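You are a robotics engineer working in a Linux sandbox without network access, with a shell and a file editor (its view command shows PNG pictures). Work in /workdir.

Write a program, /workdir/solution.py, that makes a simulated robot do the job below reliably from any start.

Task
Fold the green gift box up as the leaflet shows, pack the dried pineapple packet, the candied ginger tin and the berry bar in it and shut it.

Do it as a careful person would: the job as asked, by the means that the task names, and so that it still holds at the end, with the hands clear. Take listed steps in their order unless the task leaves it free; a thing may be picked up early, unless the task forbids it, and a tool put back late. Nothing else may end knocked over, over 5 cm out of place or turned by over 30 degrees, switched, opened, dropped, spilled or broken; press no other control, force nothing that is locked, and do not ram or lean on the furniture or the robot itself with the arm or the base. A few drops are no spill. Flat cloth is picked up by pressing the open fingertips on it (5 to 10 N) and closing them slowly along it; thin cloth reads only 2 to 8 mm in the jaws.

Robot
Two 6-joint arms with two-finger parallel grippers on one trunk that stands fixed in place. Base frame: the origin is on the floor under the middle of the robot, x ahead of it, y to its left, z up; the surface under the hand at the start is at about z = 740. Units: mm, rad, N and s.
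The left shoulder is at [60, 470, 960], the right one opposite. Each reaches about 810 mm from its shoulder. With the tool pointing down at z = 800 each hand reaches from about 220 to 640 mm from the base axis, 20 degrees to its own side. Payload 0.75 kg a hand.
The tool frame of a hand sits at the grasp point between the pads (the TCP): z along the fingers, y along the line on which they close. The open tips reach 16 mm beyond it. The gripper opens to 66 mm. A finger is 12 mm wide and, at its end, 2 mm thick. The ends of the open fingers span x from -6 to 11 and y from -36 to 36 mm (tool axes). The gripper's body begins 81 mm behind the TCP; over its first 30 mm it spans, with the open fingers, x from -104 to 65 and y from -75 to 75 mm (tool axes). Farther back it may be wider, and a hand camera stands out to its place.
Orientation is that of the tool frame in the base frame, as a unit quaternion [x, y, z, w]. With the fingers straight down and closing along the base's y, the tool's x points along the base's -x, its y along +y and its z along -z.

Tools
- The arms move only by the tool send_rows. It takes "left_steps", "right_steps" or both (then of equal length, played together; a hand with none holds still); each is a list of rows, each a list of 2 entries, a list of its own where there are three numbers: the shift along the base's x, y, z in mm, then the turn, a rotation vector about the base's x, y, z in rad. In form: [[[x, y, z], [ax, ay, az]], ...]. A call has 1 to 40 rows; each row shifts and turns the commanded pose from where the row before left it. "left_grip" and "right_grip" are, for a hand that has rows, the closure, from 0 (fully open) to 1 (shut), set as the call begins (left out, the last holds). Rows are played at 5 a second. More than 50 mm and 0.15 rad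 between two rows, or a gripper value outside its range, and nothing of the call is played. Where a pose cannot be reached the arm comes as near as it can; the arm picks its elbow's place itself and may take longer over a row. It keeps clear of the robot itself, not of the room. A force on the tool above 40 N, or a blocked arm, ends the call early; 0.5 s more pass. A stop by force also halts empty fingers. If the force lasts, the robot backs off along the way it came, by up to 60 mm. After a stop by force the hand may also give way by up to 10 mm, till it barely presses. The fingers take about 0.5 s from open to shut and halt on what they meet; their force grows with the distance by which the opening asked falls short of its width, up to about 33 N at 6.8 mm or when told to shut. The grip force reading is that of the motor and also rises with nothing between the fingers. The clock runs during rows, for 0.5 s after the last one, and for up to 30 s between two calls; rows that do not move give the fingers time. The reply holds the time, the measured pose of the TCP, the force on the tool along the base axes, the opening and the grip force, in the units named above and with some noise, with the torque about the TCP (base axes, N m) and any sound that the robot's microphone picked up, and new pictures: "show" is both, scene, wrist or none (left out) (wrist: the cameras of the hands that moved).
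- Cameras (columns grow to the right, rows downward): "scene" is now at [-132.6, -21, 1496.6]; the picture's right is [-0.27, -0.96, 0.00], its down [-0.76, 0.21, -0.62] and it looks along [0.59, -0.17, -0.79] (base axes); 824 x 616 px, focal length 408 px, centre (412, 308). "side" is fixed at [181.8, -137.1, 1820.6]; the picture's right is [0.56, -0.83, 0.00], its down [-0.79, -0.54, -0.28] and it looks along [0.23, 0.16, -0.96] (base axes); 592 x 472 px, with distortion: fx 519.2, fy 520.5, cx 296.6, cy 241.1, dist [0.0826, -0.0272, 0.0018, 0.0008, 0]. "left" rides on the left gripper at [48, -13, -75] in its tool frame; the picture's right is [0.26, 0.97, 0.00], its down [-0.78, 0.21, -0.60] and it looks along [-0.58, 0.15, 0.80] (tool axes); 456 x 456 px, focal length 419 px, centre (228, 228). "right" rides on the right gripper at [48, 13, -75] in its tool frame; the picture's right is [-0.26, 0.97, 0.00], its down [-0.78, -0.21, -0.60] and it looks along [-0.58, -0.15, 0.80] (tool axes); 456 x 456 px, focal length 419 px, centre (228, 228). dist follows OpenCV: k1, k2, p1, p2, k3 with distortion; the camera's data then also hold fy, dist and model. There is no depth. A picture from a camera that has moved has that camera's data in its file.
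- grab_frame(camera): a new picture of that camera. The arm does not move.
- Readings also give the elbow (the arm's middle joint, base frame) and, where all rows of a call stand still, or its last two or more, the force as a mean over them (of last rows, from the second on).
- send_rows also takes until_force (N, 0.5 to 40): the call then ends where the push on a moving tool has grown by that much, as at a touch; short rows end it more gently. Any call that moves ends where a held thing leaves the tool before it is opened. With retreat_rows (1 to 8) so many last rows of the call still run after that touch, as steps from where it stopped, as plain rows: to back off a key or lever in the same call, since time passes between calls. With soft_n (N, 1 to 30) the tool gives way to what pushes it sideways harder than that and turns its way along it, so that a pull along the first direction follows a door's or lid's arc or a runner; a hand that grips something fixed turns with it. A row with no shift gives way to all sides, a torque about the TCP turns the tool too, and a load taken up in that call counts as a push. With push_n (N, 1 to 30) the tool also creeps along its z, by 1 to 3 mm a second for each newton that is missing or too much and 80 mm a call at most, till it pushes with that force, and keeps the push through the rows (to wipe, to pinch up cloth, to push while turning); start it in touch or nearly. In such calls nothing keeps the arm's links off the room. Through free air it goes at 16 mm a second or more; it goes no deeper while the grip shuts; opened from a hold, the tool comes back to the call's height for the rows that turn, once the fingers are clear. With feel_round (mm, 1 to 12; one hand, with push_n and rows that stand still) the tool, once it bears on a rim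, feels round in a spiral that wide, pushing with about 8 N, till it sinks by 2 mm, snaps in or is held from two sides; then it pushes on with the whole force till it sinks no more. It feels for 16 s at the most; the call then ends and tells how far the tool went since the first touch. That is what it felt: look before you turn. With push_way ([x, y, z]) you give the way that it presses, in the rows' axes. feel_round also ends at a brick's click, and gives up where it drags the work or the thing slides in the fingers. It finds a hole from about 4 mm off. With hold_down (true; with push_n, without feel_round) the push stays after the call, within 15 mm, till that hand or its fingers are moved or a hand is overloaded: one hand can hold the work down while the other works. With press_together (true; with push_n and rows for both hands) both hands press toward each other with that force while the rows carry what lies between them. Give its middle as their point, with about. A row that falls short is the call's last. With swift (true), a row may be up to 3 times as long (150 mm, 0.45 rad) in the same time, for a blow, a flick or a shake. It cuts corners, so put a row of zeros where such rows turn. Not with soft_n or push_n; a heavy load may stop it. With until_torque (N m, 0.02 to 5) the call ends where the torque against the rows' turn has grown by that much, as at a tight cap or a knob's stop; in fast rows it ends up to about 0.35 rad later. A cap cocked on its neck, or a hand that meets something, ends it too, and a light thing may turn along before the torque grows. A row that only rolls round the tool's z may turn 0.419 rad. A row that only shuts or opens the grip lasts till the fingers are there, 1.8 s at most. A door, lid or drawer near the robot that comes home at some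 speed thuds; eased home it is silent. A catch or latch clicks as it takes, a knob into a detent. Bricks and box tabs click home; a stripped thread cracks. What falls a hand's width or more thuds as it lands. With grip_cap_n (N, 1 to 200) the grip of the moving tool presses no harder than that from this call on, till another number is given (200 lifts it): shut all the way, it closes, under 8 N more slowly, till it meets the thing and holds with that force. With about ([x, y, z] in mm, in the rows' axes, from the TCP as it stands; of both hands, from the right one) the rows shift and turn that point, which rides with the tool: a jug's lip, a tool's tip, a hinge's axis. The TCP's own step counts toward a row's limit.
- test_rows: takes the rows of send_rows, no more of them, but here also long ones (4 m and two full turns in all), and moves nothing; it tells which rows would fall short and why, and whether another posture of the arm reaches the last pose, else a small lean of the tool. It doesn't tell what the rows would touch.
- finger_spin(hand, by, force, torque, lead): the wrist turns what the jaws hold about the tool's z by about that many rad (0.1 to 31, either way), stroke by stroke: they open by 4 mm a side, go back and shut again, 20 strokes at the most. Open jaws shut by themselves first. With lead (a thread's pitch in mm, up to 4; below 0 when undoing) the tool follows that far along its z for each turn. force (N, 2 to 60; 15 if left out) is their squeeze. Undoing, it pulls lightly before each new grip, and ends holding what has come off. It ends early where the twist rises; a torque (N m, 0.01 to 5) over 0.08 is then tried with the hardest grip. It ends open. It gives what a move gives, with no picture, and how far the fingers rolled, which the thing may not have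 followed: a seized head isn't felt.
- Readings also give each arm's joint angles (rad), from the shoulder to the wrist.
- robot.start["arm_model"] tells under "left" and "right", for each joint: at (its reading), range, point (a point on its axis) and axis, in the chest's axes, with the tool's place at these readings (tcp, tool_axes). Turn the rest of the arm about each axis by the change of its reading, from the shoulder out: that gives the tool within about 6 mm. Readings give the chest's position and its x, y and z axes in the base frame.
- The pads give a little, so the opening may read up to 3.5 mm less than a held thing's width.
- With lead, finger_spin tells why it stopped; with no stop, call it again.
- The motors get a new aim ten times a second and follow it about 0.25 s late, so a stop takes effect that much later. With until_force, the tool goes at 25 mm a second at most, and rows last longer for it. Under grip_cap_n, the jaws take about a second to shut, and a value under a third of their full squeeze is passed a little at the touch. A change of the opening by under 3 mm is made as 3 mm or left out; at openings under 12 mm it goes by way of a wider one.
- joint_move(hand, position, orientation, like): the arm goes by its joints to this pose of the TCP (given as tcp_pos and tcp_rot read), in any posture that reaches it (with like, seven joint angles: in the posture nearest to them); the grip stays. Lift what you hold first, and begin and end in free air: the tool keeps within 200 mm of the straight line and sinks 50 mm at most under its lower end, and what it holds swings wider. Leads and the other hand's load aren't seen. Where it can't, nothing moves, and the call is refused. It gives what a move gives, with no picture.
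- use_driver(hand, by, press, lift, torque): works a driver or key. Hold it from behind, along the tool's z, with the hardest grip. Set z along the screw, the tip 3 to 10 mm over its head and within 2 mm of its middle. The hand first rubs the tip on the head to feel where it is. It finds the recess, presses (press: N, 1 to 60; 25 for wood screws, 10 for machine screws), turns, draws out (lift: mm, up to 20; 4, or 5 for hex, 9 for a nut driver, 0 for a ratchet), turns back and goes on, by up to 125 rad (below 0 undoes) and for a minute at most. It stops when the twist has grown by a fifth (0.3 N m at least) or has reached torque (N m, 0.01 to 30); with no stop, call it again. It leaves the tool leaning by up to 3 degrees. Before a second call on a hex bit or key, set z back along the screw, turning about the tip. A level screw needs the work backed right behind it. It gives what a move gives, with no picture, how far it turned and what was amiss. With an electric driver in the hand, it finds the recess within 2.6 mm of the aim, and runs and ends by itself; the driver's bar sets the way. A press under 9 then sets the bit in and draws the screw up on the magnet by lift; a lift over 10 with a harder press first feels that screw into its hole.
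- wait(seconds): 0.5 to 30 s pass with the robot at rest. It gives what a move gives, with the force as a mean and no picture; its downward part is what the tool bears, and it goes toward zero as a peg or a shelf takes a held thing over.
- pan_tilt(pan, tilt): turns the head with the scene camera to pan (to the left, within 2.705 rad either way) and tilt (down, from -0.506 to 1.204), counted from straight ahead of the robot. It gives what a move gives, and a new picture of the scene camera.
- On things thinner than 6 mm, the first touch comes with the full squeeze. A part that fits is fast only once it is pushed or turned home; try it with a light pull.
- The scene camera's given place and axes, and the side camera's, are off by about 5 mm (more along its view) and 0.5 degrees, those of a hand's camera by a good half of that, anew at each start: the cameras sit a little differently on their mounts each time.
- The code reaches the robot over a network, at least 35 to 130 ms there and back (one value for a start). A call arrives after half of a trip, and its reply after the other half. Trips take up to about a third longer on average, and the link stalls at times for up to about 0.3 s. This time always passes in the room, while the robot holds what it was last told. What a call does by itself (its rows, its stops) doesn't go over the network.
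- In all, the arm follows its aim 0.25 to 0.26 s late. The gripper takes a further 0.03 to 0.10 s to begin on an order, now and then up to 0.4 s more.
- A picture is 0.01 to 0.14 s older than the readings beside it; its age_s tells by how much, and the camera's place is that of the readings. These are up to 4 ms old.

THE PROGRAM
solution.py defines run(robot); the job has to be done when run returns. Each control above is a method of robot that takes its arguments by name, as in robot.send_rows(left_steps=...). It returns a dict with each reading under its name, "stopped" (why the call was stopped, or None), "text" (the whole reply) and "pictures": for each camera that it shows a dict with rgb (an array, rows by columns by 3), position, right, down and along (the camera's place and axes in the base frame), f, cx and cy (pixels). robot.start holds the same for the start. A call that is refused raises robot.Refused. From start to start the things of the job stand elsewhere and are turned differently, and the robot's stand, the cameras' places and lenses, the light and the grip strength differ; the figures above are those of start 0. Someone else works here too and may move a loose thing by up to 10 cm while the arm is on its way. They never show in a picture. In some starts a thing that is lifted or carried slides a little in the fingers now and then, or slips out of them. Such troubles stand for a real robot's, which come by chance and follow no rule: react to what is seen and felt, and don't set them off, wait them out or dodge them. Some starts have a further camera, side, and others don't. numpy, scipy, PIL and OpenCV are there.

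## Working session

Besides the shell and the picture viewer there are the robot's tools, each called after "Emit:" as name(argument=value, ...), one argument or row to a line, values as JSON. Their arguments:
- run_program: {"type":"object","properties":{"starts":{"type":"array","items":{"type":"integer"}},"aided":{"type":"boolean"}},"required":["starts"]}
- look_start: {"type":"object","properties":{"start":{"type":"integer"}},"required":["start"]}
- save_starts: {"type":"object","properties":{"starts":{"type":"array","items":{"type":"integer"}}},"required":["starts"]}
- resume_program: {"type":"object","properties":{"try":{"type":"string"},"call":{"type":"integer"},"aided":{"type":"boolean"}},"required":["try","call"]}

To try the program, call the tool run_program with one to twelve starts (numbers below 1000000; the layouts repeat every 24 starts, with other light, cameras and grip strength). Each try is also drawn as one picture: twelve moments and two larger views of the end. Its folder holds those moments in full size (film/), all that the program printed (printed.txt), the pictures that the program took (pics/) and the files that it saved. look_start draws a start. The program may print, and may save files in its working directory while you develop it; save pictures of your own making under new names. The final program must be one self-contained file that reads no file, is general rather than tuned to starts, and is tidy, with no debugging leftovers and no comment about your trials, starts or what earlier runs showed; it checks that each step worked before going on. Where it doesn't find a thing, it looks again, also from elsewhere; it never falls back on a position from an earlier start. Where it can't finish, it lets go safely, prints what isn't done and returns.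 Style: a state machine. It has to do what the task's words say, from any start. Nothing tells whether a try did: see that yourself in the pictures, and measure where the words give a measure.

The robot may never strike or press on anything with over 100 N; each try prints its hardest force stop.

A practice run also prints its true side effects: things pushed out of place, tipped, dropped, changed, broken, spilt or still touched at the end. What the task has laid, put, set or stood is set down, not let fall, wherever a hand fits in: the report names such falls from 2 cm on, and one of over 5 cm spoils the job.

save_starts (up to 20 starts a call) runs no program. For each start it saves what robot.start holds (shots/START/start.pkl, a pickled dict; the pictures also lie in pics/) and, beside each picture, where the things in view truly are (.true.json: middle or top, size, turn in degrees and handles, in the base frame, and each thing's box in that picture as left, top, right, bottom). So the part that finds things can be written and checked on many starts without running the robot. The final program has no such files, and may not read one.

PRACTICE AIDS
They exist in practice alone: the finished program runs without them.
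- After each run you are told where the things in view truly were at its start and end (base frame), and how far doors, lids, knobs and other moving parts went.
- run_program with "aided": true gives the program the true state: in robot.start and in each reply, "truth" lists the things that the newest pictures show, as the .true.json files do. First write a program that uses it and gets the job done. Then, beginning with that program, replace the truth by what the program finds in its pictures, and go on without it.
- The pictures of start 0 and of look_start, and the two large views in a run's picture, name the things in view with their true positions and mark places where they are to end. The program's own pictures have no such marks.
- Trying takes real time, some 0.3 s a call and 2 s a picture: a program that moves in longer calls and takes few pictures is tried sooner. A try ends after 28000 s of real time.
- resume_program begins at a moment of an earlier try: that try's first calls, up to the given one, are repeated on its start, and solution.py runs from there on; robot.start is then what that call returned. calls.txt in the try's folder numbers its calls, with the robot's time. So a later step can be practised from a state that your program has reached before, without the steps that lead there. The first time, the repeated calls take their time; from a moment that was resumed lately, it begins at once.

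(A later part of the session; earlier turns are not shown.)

```bash
cd /workdir && ls -la . src src_old && wc -l src/* && cat src/00_dev.py src/10_geom.py src/20_arm.py
```

```text
.:
total 12012
drwxr-xr-x 11 agent agent     4096 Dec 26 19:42 .
drwxr-xr-x 22 root  root      4096 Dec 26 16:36 ..
drwxr-xr-x  2 agent agent     4096 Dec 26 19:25 __pycache__
-rw-r--r--  1 agent agent      720 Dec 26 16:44 an1.py
-rw-r--r--  1 agent agent      352 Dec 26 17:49 an10.py
-rw-r--r--  1 agent agent      482 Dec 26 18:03 an11.py
-rw-r--r--  1 agent agent     2141 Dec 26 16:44 an2.py
-rw-r--r--  1 agent agent     2330 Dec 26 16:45 an3.py
-rw-r--r--  1 agent agent     1709 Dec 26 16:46 an4.py
-rw-r--r--  1 agent agent     2034 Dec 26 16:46 an5.py
-rw-r--r--  1 agent agent      890 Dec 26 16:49 an6.py
-rw-r--r--  1 agent agent     2841 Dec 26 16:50 an7.py
-rw-r--r--  1 agent agent      965 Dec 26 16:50 an8.py
-rw-r--r--  1 agent agent      547 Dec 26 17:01 an9.py
drwxr-xr-x  2 agent agent     4096 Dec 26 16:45 dev
-rw-r--r--  1 agent agent      765 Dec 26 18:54 dry.py
-rwxr-xr-x  1 agent agent      195 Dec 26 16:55 last.sh
-rw-r--r--  1 agent agent     1308 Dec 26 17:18 lay.py
-rw-r--r--  1 agent agent 12074764 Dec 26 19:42 layouts.pkl
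-rw-r--r--  1 agent agent      892 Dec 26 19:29 lib.py
-rwxr-xr-x  1 agent agent      123 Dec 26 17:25 mk.sh
-rw-r--r--  1 agent agent      373 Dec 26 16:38 mont.py
-rw-r--r--  1 agent agent      693 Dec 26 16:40 mp.py
-rw-r--r--  1 agent agent     1652 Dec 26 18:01 off.py
drwxr-xr-x  2 agent agent     4096 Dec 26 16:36 pics
drwxr-xr-x 77 agent agent     4096 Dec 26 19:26 runs
drwxr-xr-x 46 agent agent     4096 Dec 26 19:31 shots
-rw-r--r--  1 agent agent    67514 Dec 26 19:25 solution.py
drwxr-xr-x  2 agent agent     4096 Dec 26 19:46 src
drwxr-xr-x  2 agent agent     4096 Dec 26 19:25 src_old
drwxr-xr-x  3 agent agent     4096 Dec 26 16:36 start0
-rw-r--r--  1 agent agent      648 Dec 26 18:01 t1.py
-rw-r--r--  1 agent agent     1453 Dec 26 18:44 t2.py
-rw-r--r--  1 agent agent      340 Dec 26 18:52 t3.py
-rw-r--r--  1 agent agent     1137 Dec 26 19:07 t4.py
-rw-r--r--  1 agent agent      464 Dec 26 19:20 t5.py
-rw-r--r--  1 agent agent      798 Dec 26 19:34 t6.py
-rw-r--r--  1 agent agent      665 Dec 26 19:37 t7.py
-rw-r--r--  1 agent agent     1899 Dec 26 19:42 t8.py
drwxr-xr-x  2 agent agent     4096 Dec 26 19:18 v

src:
total 148
drwxr-xr-x  2 agent agent  4096 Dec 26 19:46 .
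drwxr-xr-x 11 agent agent  4096 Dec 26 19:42 ..
-rw-r--r--  1 agent agent   289 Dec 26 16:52 00_dev.py
-rw-r--r--  1 agent agent  1617 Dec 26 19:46 10_geom.py
-rw-r--r--  1 agent agent 15580 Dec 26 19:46 20_arm.py
-rw-r--r--  1 agent agent 13628 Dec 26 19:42 30_flat.py
-rw-r--r--  1 agent agent  7735 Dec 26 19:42 32_things.py
-rw-r--r--  1 agent agent  6007 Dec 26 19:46 35_box.py
-rw-r--r--  1 agent agent  5674 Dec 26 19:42 40_plan.py
-rw-r--r--  1 agent agent  5565 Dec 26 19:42 42_look.py
-rw-r--r--  1 agent agent  6470 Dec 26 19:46 43_touch.py
-rw-r--r--  1 agent agent  5993 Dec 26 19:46 44_goods.py
-rw-r--r--  1 agent agent  5639 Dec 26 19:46 46_align.py
-rw-r--r--  1 agent agent 12647 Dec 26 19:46 47_fold.py
-rw-r--r--  1 agent agent  6429 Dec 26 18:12 90_exp.py
-rw-r--r--  1 agent agent 17398 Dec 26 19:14 95_work.py

src_old:
total 84
drwxr-xr-x  2 agent agent  4096 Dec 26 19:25 .
drwxr-xr-x 11 agent agent  4096 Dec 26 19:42 ..
-rw-r--r--  1 agent agent   289 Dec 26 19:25 00_dev.py
-rw-r--r--  1 agent agent  1476 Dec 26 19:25 10_geom.py
-rw-r--r--  1 agent agent 15405 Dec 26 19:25 20_arm.py
-rw-r--r--  1 agent agent 11973 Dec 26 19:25 30_flat.py
-rw-r--r--  1 agent agent  4159 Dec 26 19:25 35_box.py
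-rw-r--r--  1 agent agent  3477 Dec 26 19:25 40_plan.py
-rw-r--r--  1 agent agent  6429 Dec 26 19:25 90_exp.py
-rw-r--r--  1 agent agent 17398 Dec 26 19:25 95_work.py
     7 src/00_dev.py
    72 src/10_geom.py
   321 src/20_arm.py
   271 src/30_flat.py
   137 src/32_things.py
   121 src/35_box.py
   114 src/40_plan.py
   109 src/42_look.py
   129 src/43_touch.py
   120 src/44_goods.py
   104 src/46_align.py
   240 src/47_fold.py
    96 src/90_exp.py
   233 src/95_work.py
  2074 total
import pickle, sys, time, json
import numpy as np
np.set_printoptions(precision=2,suppress=True,linewidth=200)
_OUT=[None]
def trace(*a):
    if _OUT[0] is None: print(*a)
    else: print(*[round(float(x),2) if isinstance(x,(float,np.floating)) else x for x in a],file=_OUT[0],flush=True)
import itertools

import numpy as np
import cv2
from scipy.ndimage import map_coordinates
from scipy.optimize import least_squares
from scipy.spatial import ConvexHull, cKDTree
from scipy.spatial.distance import cdist
from scipy.spatial.transform import Rotation

DEG = np.pi / 180
TABLE = 740.0
HANDS = LEFT, RIGHT = "left", "right"
OTHER = {LEFT: RIGHT, RIGHT: LEFT}
SIGN = {LEFT: -1, RIGHT: 1}  # of the box's x on that side
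UP = np.array([0.0, 0.0, 1.0])
ZERO = np.zeros(3)
DOWN = np.diag([-1.0, 1.0, -1.0])


class Failed(Exception):
    """A step of the job that cannot be completed."""


class Stopped(Failed):
    """A move that ended early."""


# ---------------------------------------------------------------- geometry

def vec(*values):
    return np.array(values, float)


def unit(v):
    v = np.asarray(v, float)
    return v / np.linalg.norm(v)


def rot(v):
    return cv2.Rodrigues(np.asarray(v, float))[0]


def rotvec(R):
    return Rotation.from_matrix(R).as_rotvec()


def rx(a):
    c, s = np.cos(a), np.sin(a)
    return np.array([[1, 0, 0], [0, c, -s], [0, s, c]])


def ry(a):
    c, s = np.cos(a), np.sin(a)
    return np.array([[c, 0, s], [0, 1, 0], [-s, 0, c]])


def rz(a):
    c, s = np.cos(a), np.sin(a)
    return np.array([[c, -s, 0], [s, c, 0], [0, 0, 1]])


def wrap(a):
    return (a + np.pi) % (2 * np.pi) - np.pi


def tool_frame(along, closing):
    """Tool axes with the fingers along one direction and the jaws closing near another."""
    z = unit(along)
    y = unit(np.asarray(closing, float) - z * np.dot(closing, z))
    return np.column_stack([np.cross(y, z), y, z])


# ---------------------------------------------------------------- the arms

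SHOULDER = {"left": vec(60, 470, 960), "right": vec(60, -470, 960)}
JOINT_LOW = vec(-3.05, -1.81, 0.035, -3.05, -1.83, -3.05)
JOINT_HIGH = vec(3.05, 1.221, 3.10, 3.05, 2.199, 3.05)
UPPER_ARM, FOREARM, HAND_LENGTH = vec(59.55, 0, 300), 300.0, 199.7
JOINT_STIFFNESS = vec(65, 300, 200, 17, 100, 10) * 1000  # N mm / rad
TIP = vec(2.8, 0, 16.2)  # middle of the finger ends in the tool frame
OPEN = 66.0


def forward(hand, q, joints=False):
    """Nominal tool pose; with joints, also a point on each joint axis and the axes."""
    R0 = rz(q[0])
    R1 = R0 @ ry(q[1])
    R2 = R1 @ ry(q[2])
    R3 = R2 @ rz(q[3])
    R = R3 @ ry(q[4]) @ rz(q[5])
    shoulder = SHOULDER[hand]
    elbow = shoulder + R1 @ UPPER_ARM
    wrist = elbow + FOREARM * R2[:, 2]
    p = wrist + HAND_LENGTH * R[:, 2]
    if not joints:
        return p, R
    return (p, R, np.array([shoulder, shoulder, elbow, elbow, wrist, wrist]),
            np.array([[0, 0, 1], R0[:, 1], R0[:, 1], R2[:, 2], R3[:, 1], R[:, 2]]))


def inverse(hand, p, R):
    """Nominal joint angles with the elbow up, or None beyond the arm's reach."""
    w = p - HAND_LENGTH * R[:, 2] - SHOULDER[hand]
    upper, crank = np.linalg.norm(UPPER_ARM), np.arctan2(UPPER_ARM[0], UPPER_ARM[2])
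    c = (w @ w - upper ** 2 - FOREARM ** 2) / (2 * upper * FOREARM)
    if abs(c) > 1:
        return None
    bend = np.arccos(c)
    q0 = np.arctan2(w[1], w[0])
    q1 = np.arctan2(np.hypot(w[0], w[1]), w[2]) - np.arctan2(FOREARM * np.sin(bend), upper + FOREARM * c) - crank
    M = (rz(q0) @ ry(q1 + bend + crank)).T @ R
    return vec(q0, q1, bend + crank, np.arctan2(M[1, 2], M[0, 2]),
               np.arccos(np.clip(M[2, 2], -1, 1)), np.arctan2(M[2, 1], -M[2, 0]))


def jacobian(hand, q):
    p, _, points, axes = forward(hand, q, True)
    return np.cross(axes, p - points).T


def finger_corners(gap, side):
    """Corners of one wedge-shaped finger in the tool frame."""
    corners = [(x, y, 16.3) for x in (-2.2, 7.9) for y in (0.1, 1.75)]
    corners += [(x, y, -40) for x in (-20.7, 19.1) for y in (5.2, 26.8)]
    return (np.array(corners) + (0, gap / 2, 0)) * (1, side, 1)


def block_surface(low, high, step=10.0):
    """Points all over the faces of a block."""
    axes = [np.linspace(a, b, 2 + int((b - a) / step)) for a, b in zip(low, high)]
    grid = np.stack(np.meshgrid(*axes), -1).reshape(-1, 3)
    return grid[((grid == low) | (grid == high)).any(1)]


# The hand as blocks in the tool frame: rail, motor, long bracket, camera. A finger is a wedge.
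HAND_BLOCKS = np.array([[(-35, -75, -111), (25, 75, -81)], [(-28, -32, -215), (28, 32, -111)],
                        [(-104, -23, -128), (-35, 23, -81)], [(25, -30, -111), (65, 30, -78)]], float)
HAND_SURFACE = np.vstack([block_surface(*block) for block in HAND_BLOCKS])
FINGER_SURFACE = np.vstack([finger_corners(0, 1)[:4] * (1 - t) + finger_corners(0, 1)[4:] * t
                            for t in np.linspace(0, 1.7, 18)])
FINGER_FACES = np.unique(ConvexHull(FINGER_SURFACE).equations.round(3), axis=0)
FOREARM_RADIUS = 33.0


def at_tip(tip, R):
    """The tool pose that has the finger ends at this point."""
    return tip - R @ TIP, R


def tip_drop(R, gap):
    """How far the lowest corner of the fingers lies under the middle of their ends."""
    corners = np.vstack([finger_corners(gap, side)[:4] for side in (1, -1)]) - TIP
    return -(corners @ R[2]).min()


def picture_pose(picture):
    axes = np.column_stack([picture["right"], picture["down"], picture["along"]])
    return np.array(picture["position"], float), Rotation.from_matrix(axes).as_matrix()


class Arm:
    """One arm: its calibration, its latest reading and the slack of its joints."""

    # joint zeros (rad), base shift (mm), base tilt (rad), camera shift (mm), camera turn (rad)
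    ERROR_SIZE = np.r_[vec(2, 1, 1, 4, 1.5, 2) * DEG, 9, 9, 1.5, 0.4 * DEG, 0.4 * DEG, 3, 3, 3, [0.8 * DEG] * 3]

    def __init__(self, name, start):
        self.name = name
        self.side = 1 if name == "left" else -1
        self.error = np.zeros(17)
        self.read(start)
        p, R = forward(name, self.q)
        c, C = picture_pose(start["pictures"][name])
        self.camera_at, self.camera_axes = R.T @ (c - p), R.T @ C
        self.command = self.q.copy()   # joint angles of the commanded pose
        self.goal = self.q.copy()      # where that command is meant to bring the joints
        self.load = np.zeros(3)        # the force with which the fingertips are meant to push there
        self.strained = self.q.copy()  # the goal plus the give of the joints under that force
        self.way = np.ones(6)          # the way each joint last turned
        self.trim = np.zeros(6)
        self.carried = None            # points on what the jaws hold, in the tool frame

    def read(self, reply):
        p = np.array(reply[self.name + "_tcp_pos"], float)
        q = inverse(self.name, p, Rotation.from_quat(reply[self.name + "_tcp_rot"]).as_matrix())
        if q is None:
            flip = np.where([1, 0, 0, 1, 0, 1], -self.side, 1)
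            q = np.array(reply[self.name + "_joint angles"])[[0, 1, 3, 4, 5, 6]] * flip
        self.q = q
        self.gap = reply[self.name + "_finger_gap"]
        self.force = np.array(reply[self.name + "_ft_force"], float)

    def pose(self, q=None, error=None):
        """True pose of the tool at the given joint readings."""
        e = self.error if error is None else error
        p, R = forward(self.name, (self.q if q is None else q) + e[:6])
        tilt = rot((e[9], e[10], 0))
        return SHOULDER[self.name] + tilt @ (p - SHOULDER[self.name]) + e[6:9], tilt @ R

    def tip(self, q=None):
        p, R = self.pose(q)
        return p + R @ TIP

    def camera_in_tool(self, error=None):
        e = self.error if error is None else error
        return self.camera_at + e[11:14], self.camera_axes @ rot(e[14:17])

    def camera(self, picture, error=None):
        """True pose of the hand camera when it took the picture."""
        c, C = picture_pose(picture)
        R = C @ self.camera_axes.T
        q = inverse(self.name, c - R @ self.camera_at, R)
        p, R = self.pose(q, error)
        at, axes = self.camera_in_tool(error)
        return p + R @ at, R @ axes

    def solve(self, p, R, margin=0.045):
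        """Joint readings at which the tool truly has this pose, or None."""
        e = self.error
        tilt = rot((e[9], e[10], 0))
        q = inverse(self.name, SHOULDER[self.name] + tilt.T @ (p - e[6:9] - SHOULDER[self.name]), tilt.T @ R)
        if q is None:
            return None
        q = q - e[:6]
        upper = JOINT_HIGH - margin * vec(1, 0.2, 1, 1, 1, 1)
        if np.any(q < JOINT_LOW + margin) or np.any(q > upper) or q[2] < 0.5 or q[4] < 0.2:
            return None
        return q

    def forearm(self, q):
        _, _, points, _ = forward(self.name, q, True)
        return points[2] + self.error[6:9], points[4] + self.error[6:9]

    def surface(self, q=None, gap=None):
        """Points on the hand and forearm at q, or else at the goal."""
        q = self.goal if q is None else q
        p, R = self.pose(q)
        finger = FINGER_SURFACE + (0, (self.gap if gap is None else gap) / 2, 0)
        elbow, wrist = self.forearm(q)
        across = tool_frame(wrist - elbow, (0.1, 0.1, 1))
        ring = FOREARM_RADIUS * np.array([across @ rz(a)[:, 0] for a in np.arange(12) * np.pi / 6])
        return np.vstack([np.vstack([HAND_SURFACE, finger, finger * (1, -1, 1)]) @ R.T + p]
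                         + [elbow + (wrist - elbow) * t + ring for t in np.linspace(0, 1.1, 18)])

    def clearance(self, q, gap, points):
        """How far the hand with the forearm, and how far the fingers, stay from the points; exact up to 60 mm."""
        p, R = self.pose(q)
        local = (points - p) @ R
        local = np.vstack([local[(abs(local - (-20, 0, -100)) < (145, 135, 175)).all(1)], (0, 0, 77)])
        body = np.maximum(np.maximum(HAND_BLOCKS[:, None, 0] - local, local - HAND_BLOCKS[:, None, 1]), 0)
        elbow, wrist = self.forearm(q)
        high = np.vstack([points[points[:, 2] > min(elbow[2], wrist[2]) - FOREARM_RADIUS - 60], (0, 0, 0)])
        along = np.clip((high - elbow) @ (wrist - elbow) / FOREARM ** 2, 0, 1)
        forearm = np.linalg.norm(high - elbow - np.outer(along, wrist - elbow), axis=1).min() - FOREARM_RADIUS
        local[:, 1] = abs(local[:, 1]) - gap / 2
        return (min(np.sqrt((body ** 2).sum(2).min()), forearm),
                (local @ FINGER_FACES[:, :3].T + FINGER_FACES[:, 3]).max(1).min())

    def headroom(self, q):
        """How far the hand's body stays from the table and from the robot's own platform."""
        p, R = self.pose(q)
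        body = HAND_SURFACE @ R.T + p
        nominal = np.vstack([body, p + R @ TIP]) - self.error[6:9]
        beside = np.maximum(nominal[:, 0] - 165, nominal[:, 2] - 842) - 22 * np.r_[HAND_SURFACE[:, 0] < -60, 0]
        return min(body[:, 2].min() - TABLE, beside.min())

    def pushing(self, q, force):
        """Joint goal with which the fingertips, held at q, push with this force."""
        _, R, points, axes = forward(self.name, q, True)
        return q + np.cross(axes, points[4] + R @ (TIP + (0, 0, HAND_LENGTH)) - points) @ force / JOINT_STIFFNESS

    def slack(self, q):
        """Middle and half width of the band of commands that leave the joints at q."""
        _, R, points, axes = forward(self.name, q, True)
        masses = ((0.8, 0.3 * points[1] + 0.7 * points[2]), (0.73, 0.4 * points[2] + 0.6 * points[4]),
                  (0.77, points[4] + 108 * R[:, 2] - 17 * R[:, 0]))
        shoulder, elbow = (abs(sum(m * np.cross(at - points[j], (0, 0, -0.00981)) @ axes[j]
                                   for m, at in masses[j - 1:])) for j in (1, 2))
        return (vec(0, -0.145 * shoulder, -0.14 * elbow, 0, 0, 0) * DEG,
                vec(0.08, 0.103 * shoulder, 0.11 * elbow, 0.14, 0.16, 0.12) * DEG)

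    def aim(self, q, load=(0, 0, 0)):
        """The command that takes the joints from the last goal on to q, pushing with the load."""
        self.load = np.array(load, float)
        strained = self.pushing(q, self.load)
        moving = abs(strained - self.strained) > 0.02 * DEG
        self.way = np.where(moving, np.sign(strained - self.strained), self.way)
        self.goal, self.strained = q, np.where(moving, strained, self.strained)
        middle, half = self.slack(q)
        return strained + middle + self.trim + self.way * half

    def forget(self):
        """After a stop the command is the measured pose, as near as the last reading tells it."""
        self.command, self.goal, self.strained = self.q.copy(), self.q.copy(), self.q.copy()
        self.load = np.zeros(3)


class Mover:
    """Moves both arms along true poses and keeps their readings."""

    def __init__(self, robot):
        self.robot = robot
        self.arms = {name: Arm(name, robot.start) for name in HANDS}
        self.reply = robot.start
        self.clicks = 0

    def note(self, reply):
        self.reply = reply
        self.clicks += "click" in reply["text"]
        for arm in self.arms.values():
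            arm.read(reply)
        return reply

    def synchronise(self, name):
        """Give the arm an absolute command that keeps it where it is, so that rows start from a known one."""
        arm = self.arms[name]
        arm.forget()
        command = arm.aim(arm.q.copy())
        p, R = forward(name, command)
        try:
            self.note(self.robot.joint_move(hand=name, position=p.tolist(),
                                            orientation=Rotation.from_matrix(R).as_quat().tolist()))
            arm.command = command
        except self.robot.Refused:
            pass

    def line(self, name, poses, step=25.0, turn=0.1):
        """Joint goals along straight lines through the poses."""
        arm = self.arms[name]
        p0, R0 = arm.pose(arm.goal)
        goals = []
        for p, R in poses:
            w = rotvec(R @ R0.T)
            n = int(np.ceil(max(np.linalg.norm(p - p0) / step, np.linalg.norm(w) / turn, 1e-6)))
            goals += [arm.solve(p0 + (p - p0) * t, rot(w * t) @ R0) for t in np.arange(1, n + 1) / n]
            p0, R0 = p, R
        if any(q is None for q in goals) or abs(np.diff([arm.goal] + goals, axis=0)).max() > 1:
            raise Failed(f"the {name} arm cannot follow a way to {np.round(poses[-1][0])}")
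        return goals

    def play(self, goals, gaps=None, rest=1, loads=None, **options):
        """Run lists of joint goals, one per hand, side by side; loads lists the push at each goal."""
        count = max(len(g) for g in goals.values())
        commands = {}
        for name, own in goals.items():
            arm = self.arms[name]
            pushes = (loads or {}).get(name, [arm.load] * len(own))
            commands[name] = [arm.command] + [arm.aim(q, push) for q, push in zip(own, pushes)]
            commands[name] += [commands[name][-1]] * (count - len(own))
        self.send(commands, gaps, rest, **options)

    def send(self, commands, gaps=None, rest=1, pace=48.0, **options):
        """Turn lists of joint commands into rows no longer than pace, and send them."""
        rows = {name: [] for name in commands}
        poses = {name: [forward(name, q) for q in own] for name, own in commands.items()}
        for k in range(1, len(next(iter(poses.values())))):
            moves = {name: (own[k][0] - own[k - 1][0], rotvec(own[k][1] @ own[k - 1][1].T))
                     for name, own in poses.items()}
            n = 1 + int(max(max(np.linalg.norm(d) / pace, np.linalg.norm(w) / 0.145) for d, w in moves.values()))
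            for name, (d, w) in moves.items():
                rows[name] += [[(d / n).tolist(), (w / n).tolist()]] * n
        for name in rows:
            rows[name] += [[[0, 0, 0], [0, 0, 0]]] * rest
            self.arms[name].command = commands[name][-1]
        for first in range(0, len(next(iter(rows.values()))), 40):
            call = {name + "_steps": own[first:first + 40] for name, own in rows.items()}
            for name, gap in (gaps or {}).items():
                call[name + "_grip"] = float(np.clip(1 - gap / OPEN, 0, 1))
            reply = self.note(self.robot.send_rows(**call, **options))
            if reply["stopped"] or "out of reach" in reply["text"]:
                for name in rows:
                    self.synchronise(name)
                raise Stopped(f"a move fell short: {reply['stopped'] or 'out of reach'}")

    def go(self, name, *poses, gap=None, step=25.0, turn=0.1, **options):
        self.play({name: self.line(name, poses, step, turn)}, None if gap is None else {name: gap}, **options)

    def grip(self, name, gap, rest=4, **options):
        self.send({name: [self.arms[name].command]}, {name: gap}, rest, **options)

    def settle(self, name, tolerance=0.7, tries=5):
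        """In free air, trim the command until the fingertips truly are at the goal."""
        arm = self.arms[name]
        for _ in range(tries):
            if np.linalg.norm(arm.tip() - arm.tip(arm.goal)) < tolerance:
                break
            miss = arm.goal - arm.q
            miss[abs(miss) * np.maximum(np.linalg.norm(jacobian(name, arm.q), axis=0), 60) < 0.25] = 0
            way = np.where(miss == 0, arm.way, np.sign(miss))
            arm.trim += miss * np.where(way == arm.way, 1, 0.5)
            arm.way = way
            self.send({name: [arm.command, arm.aim(arm.goal)]})
```

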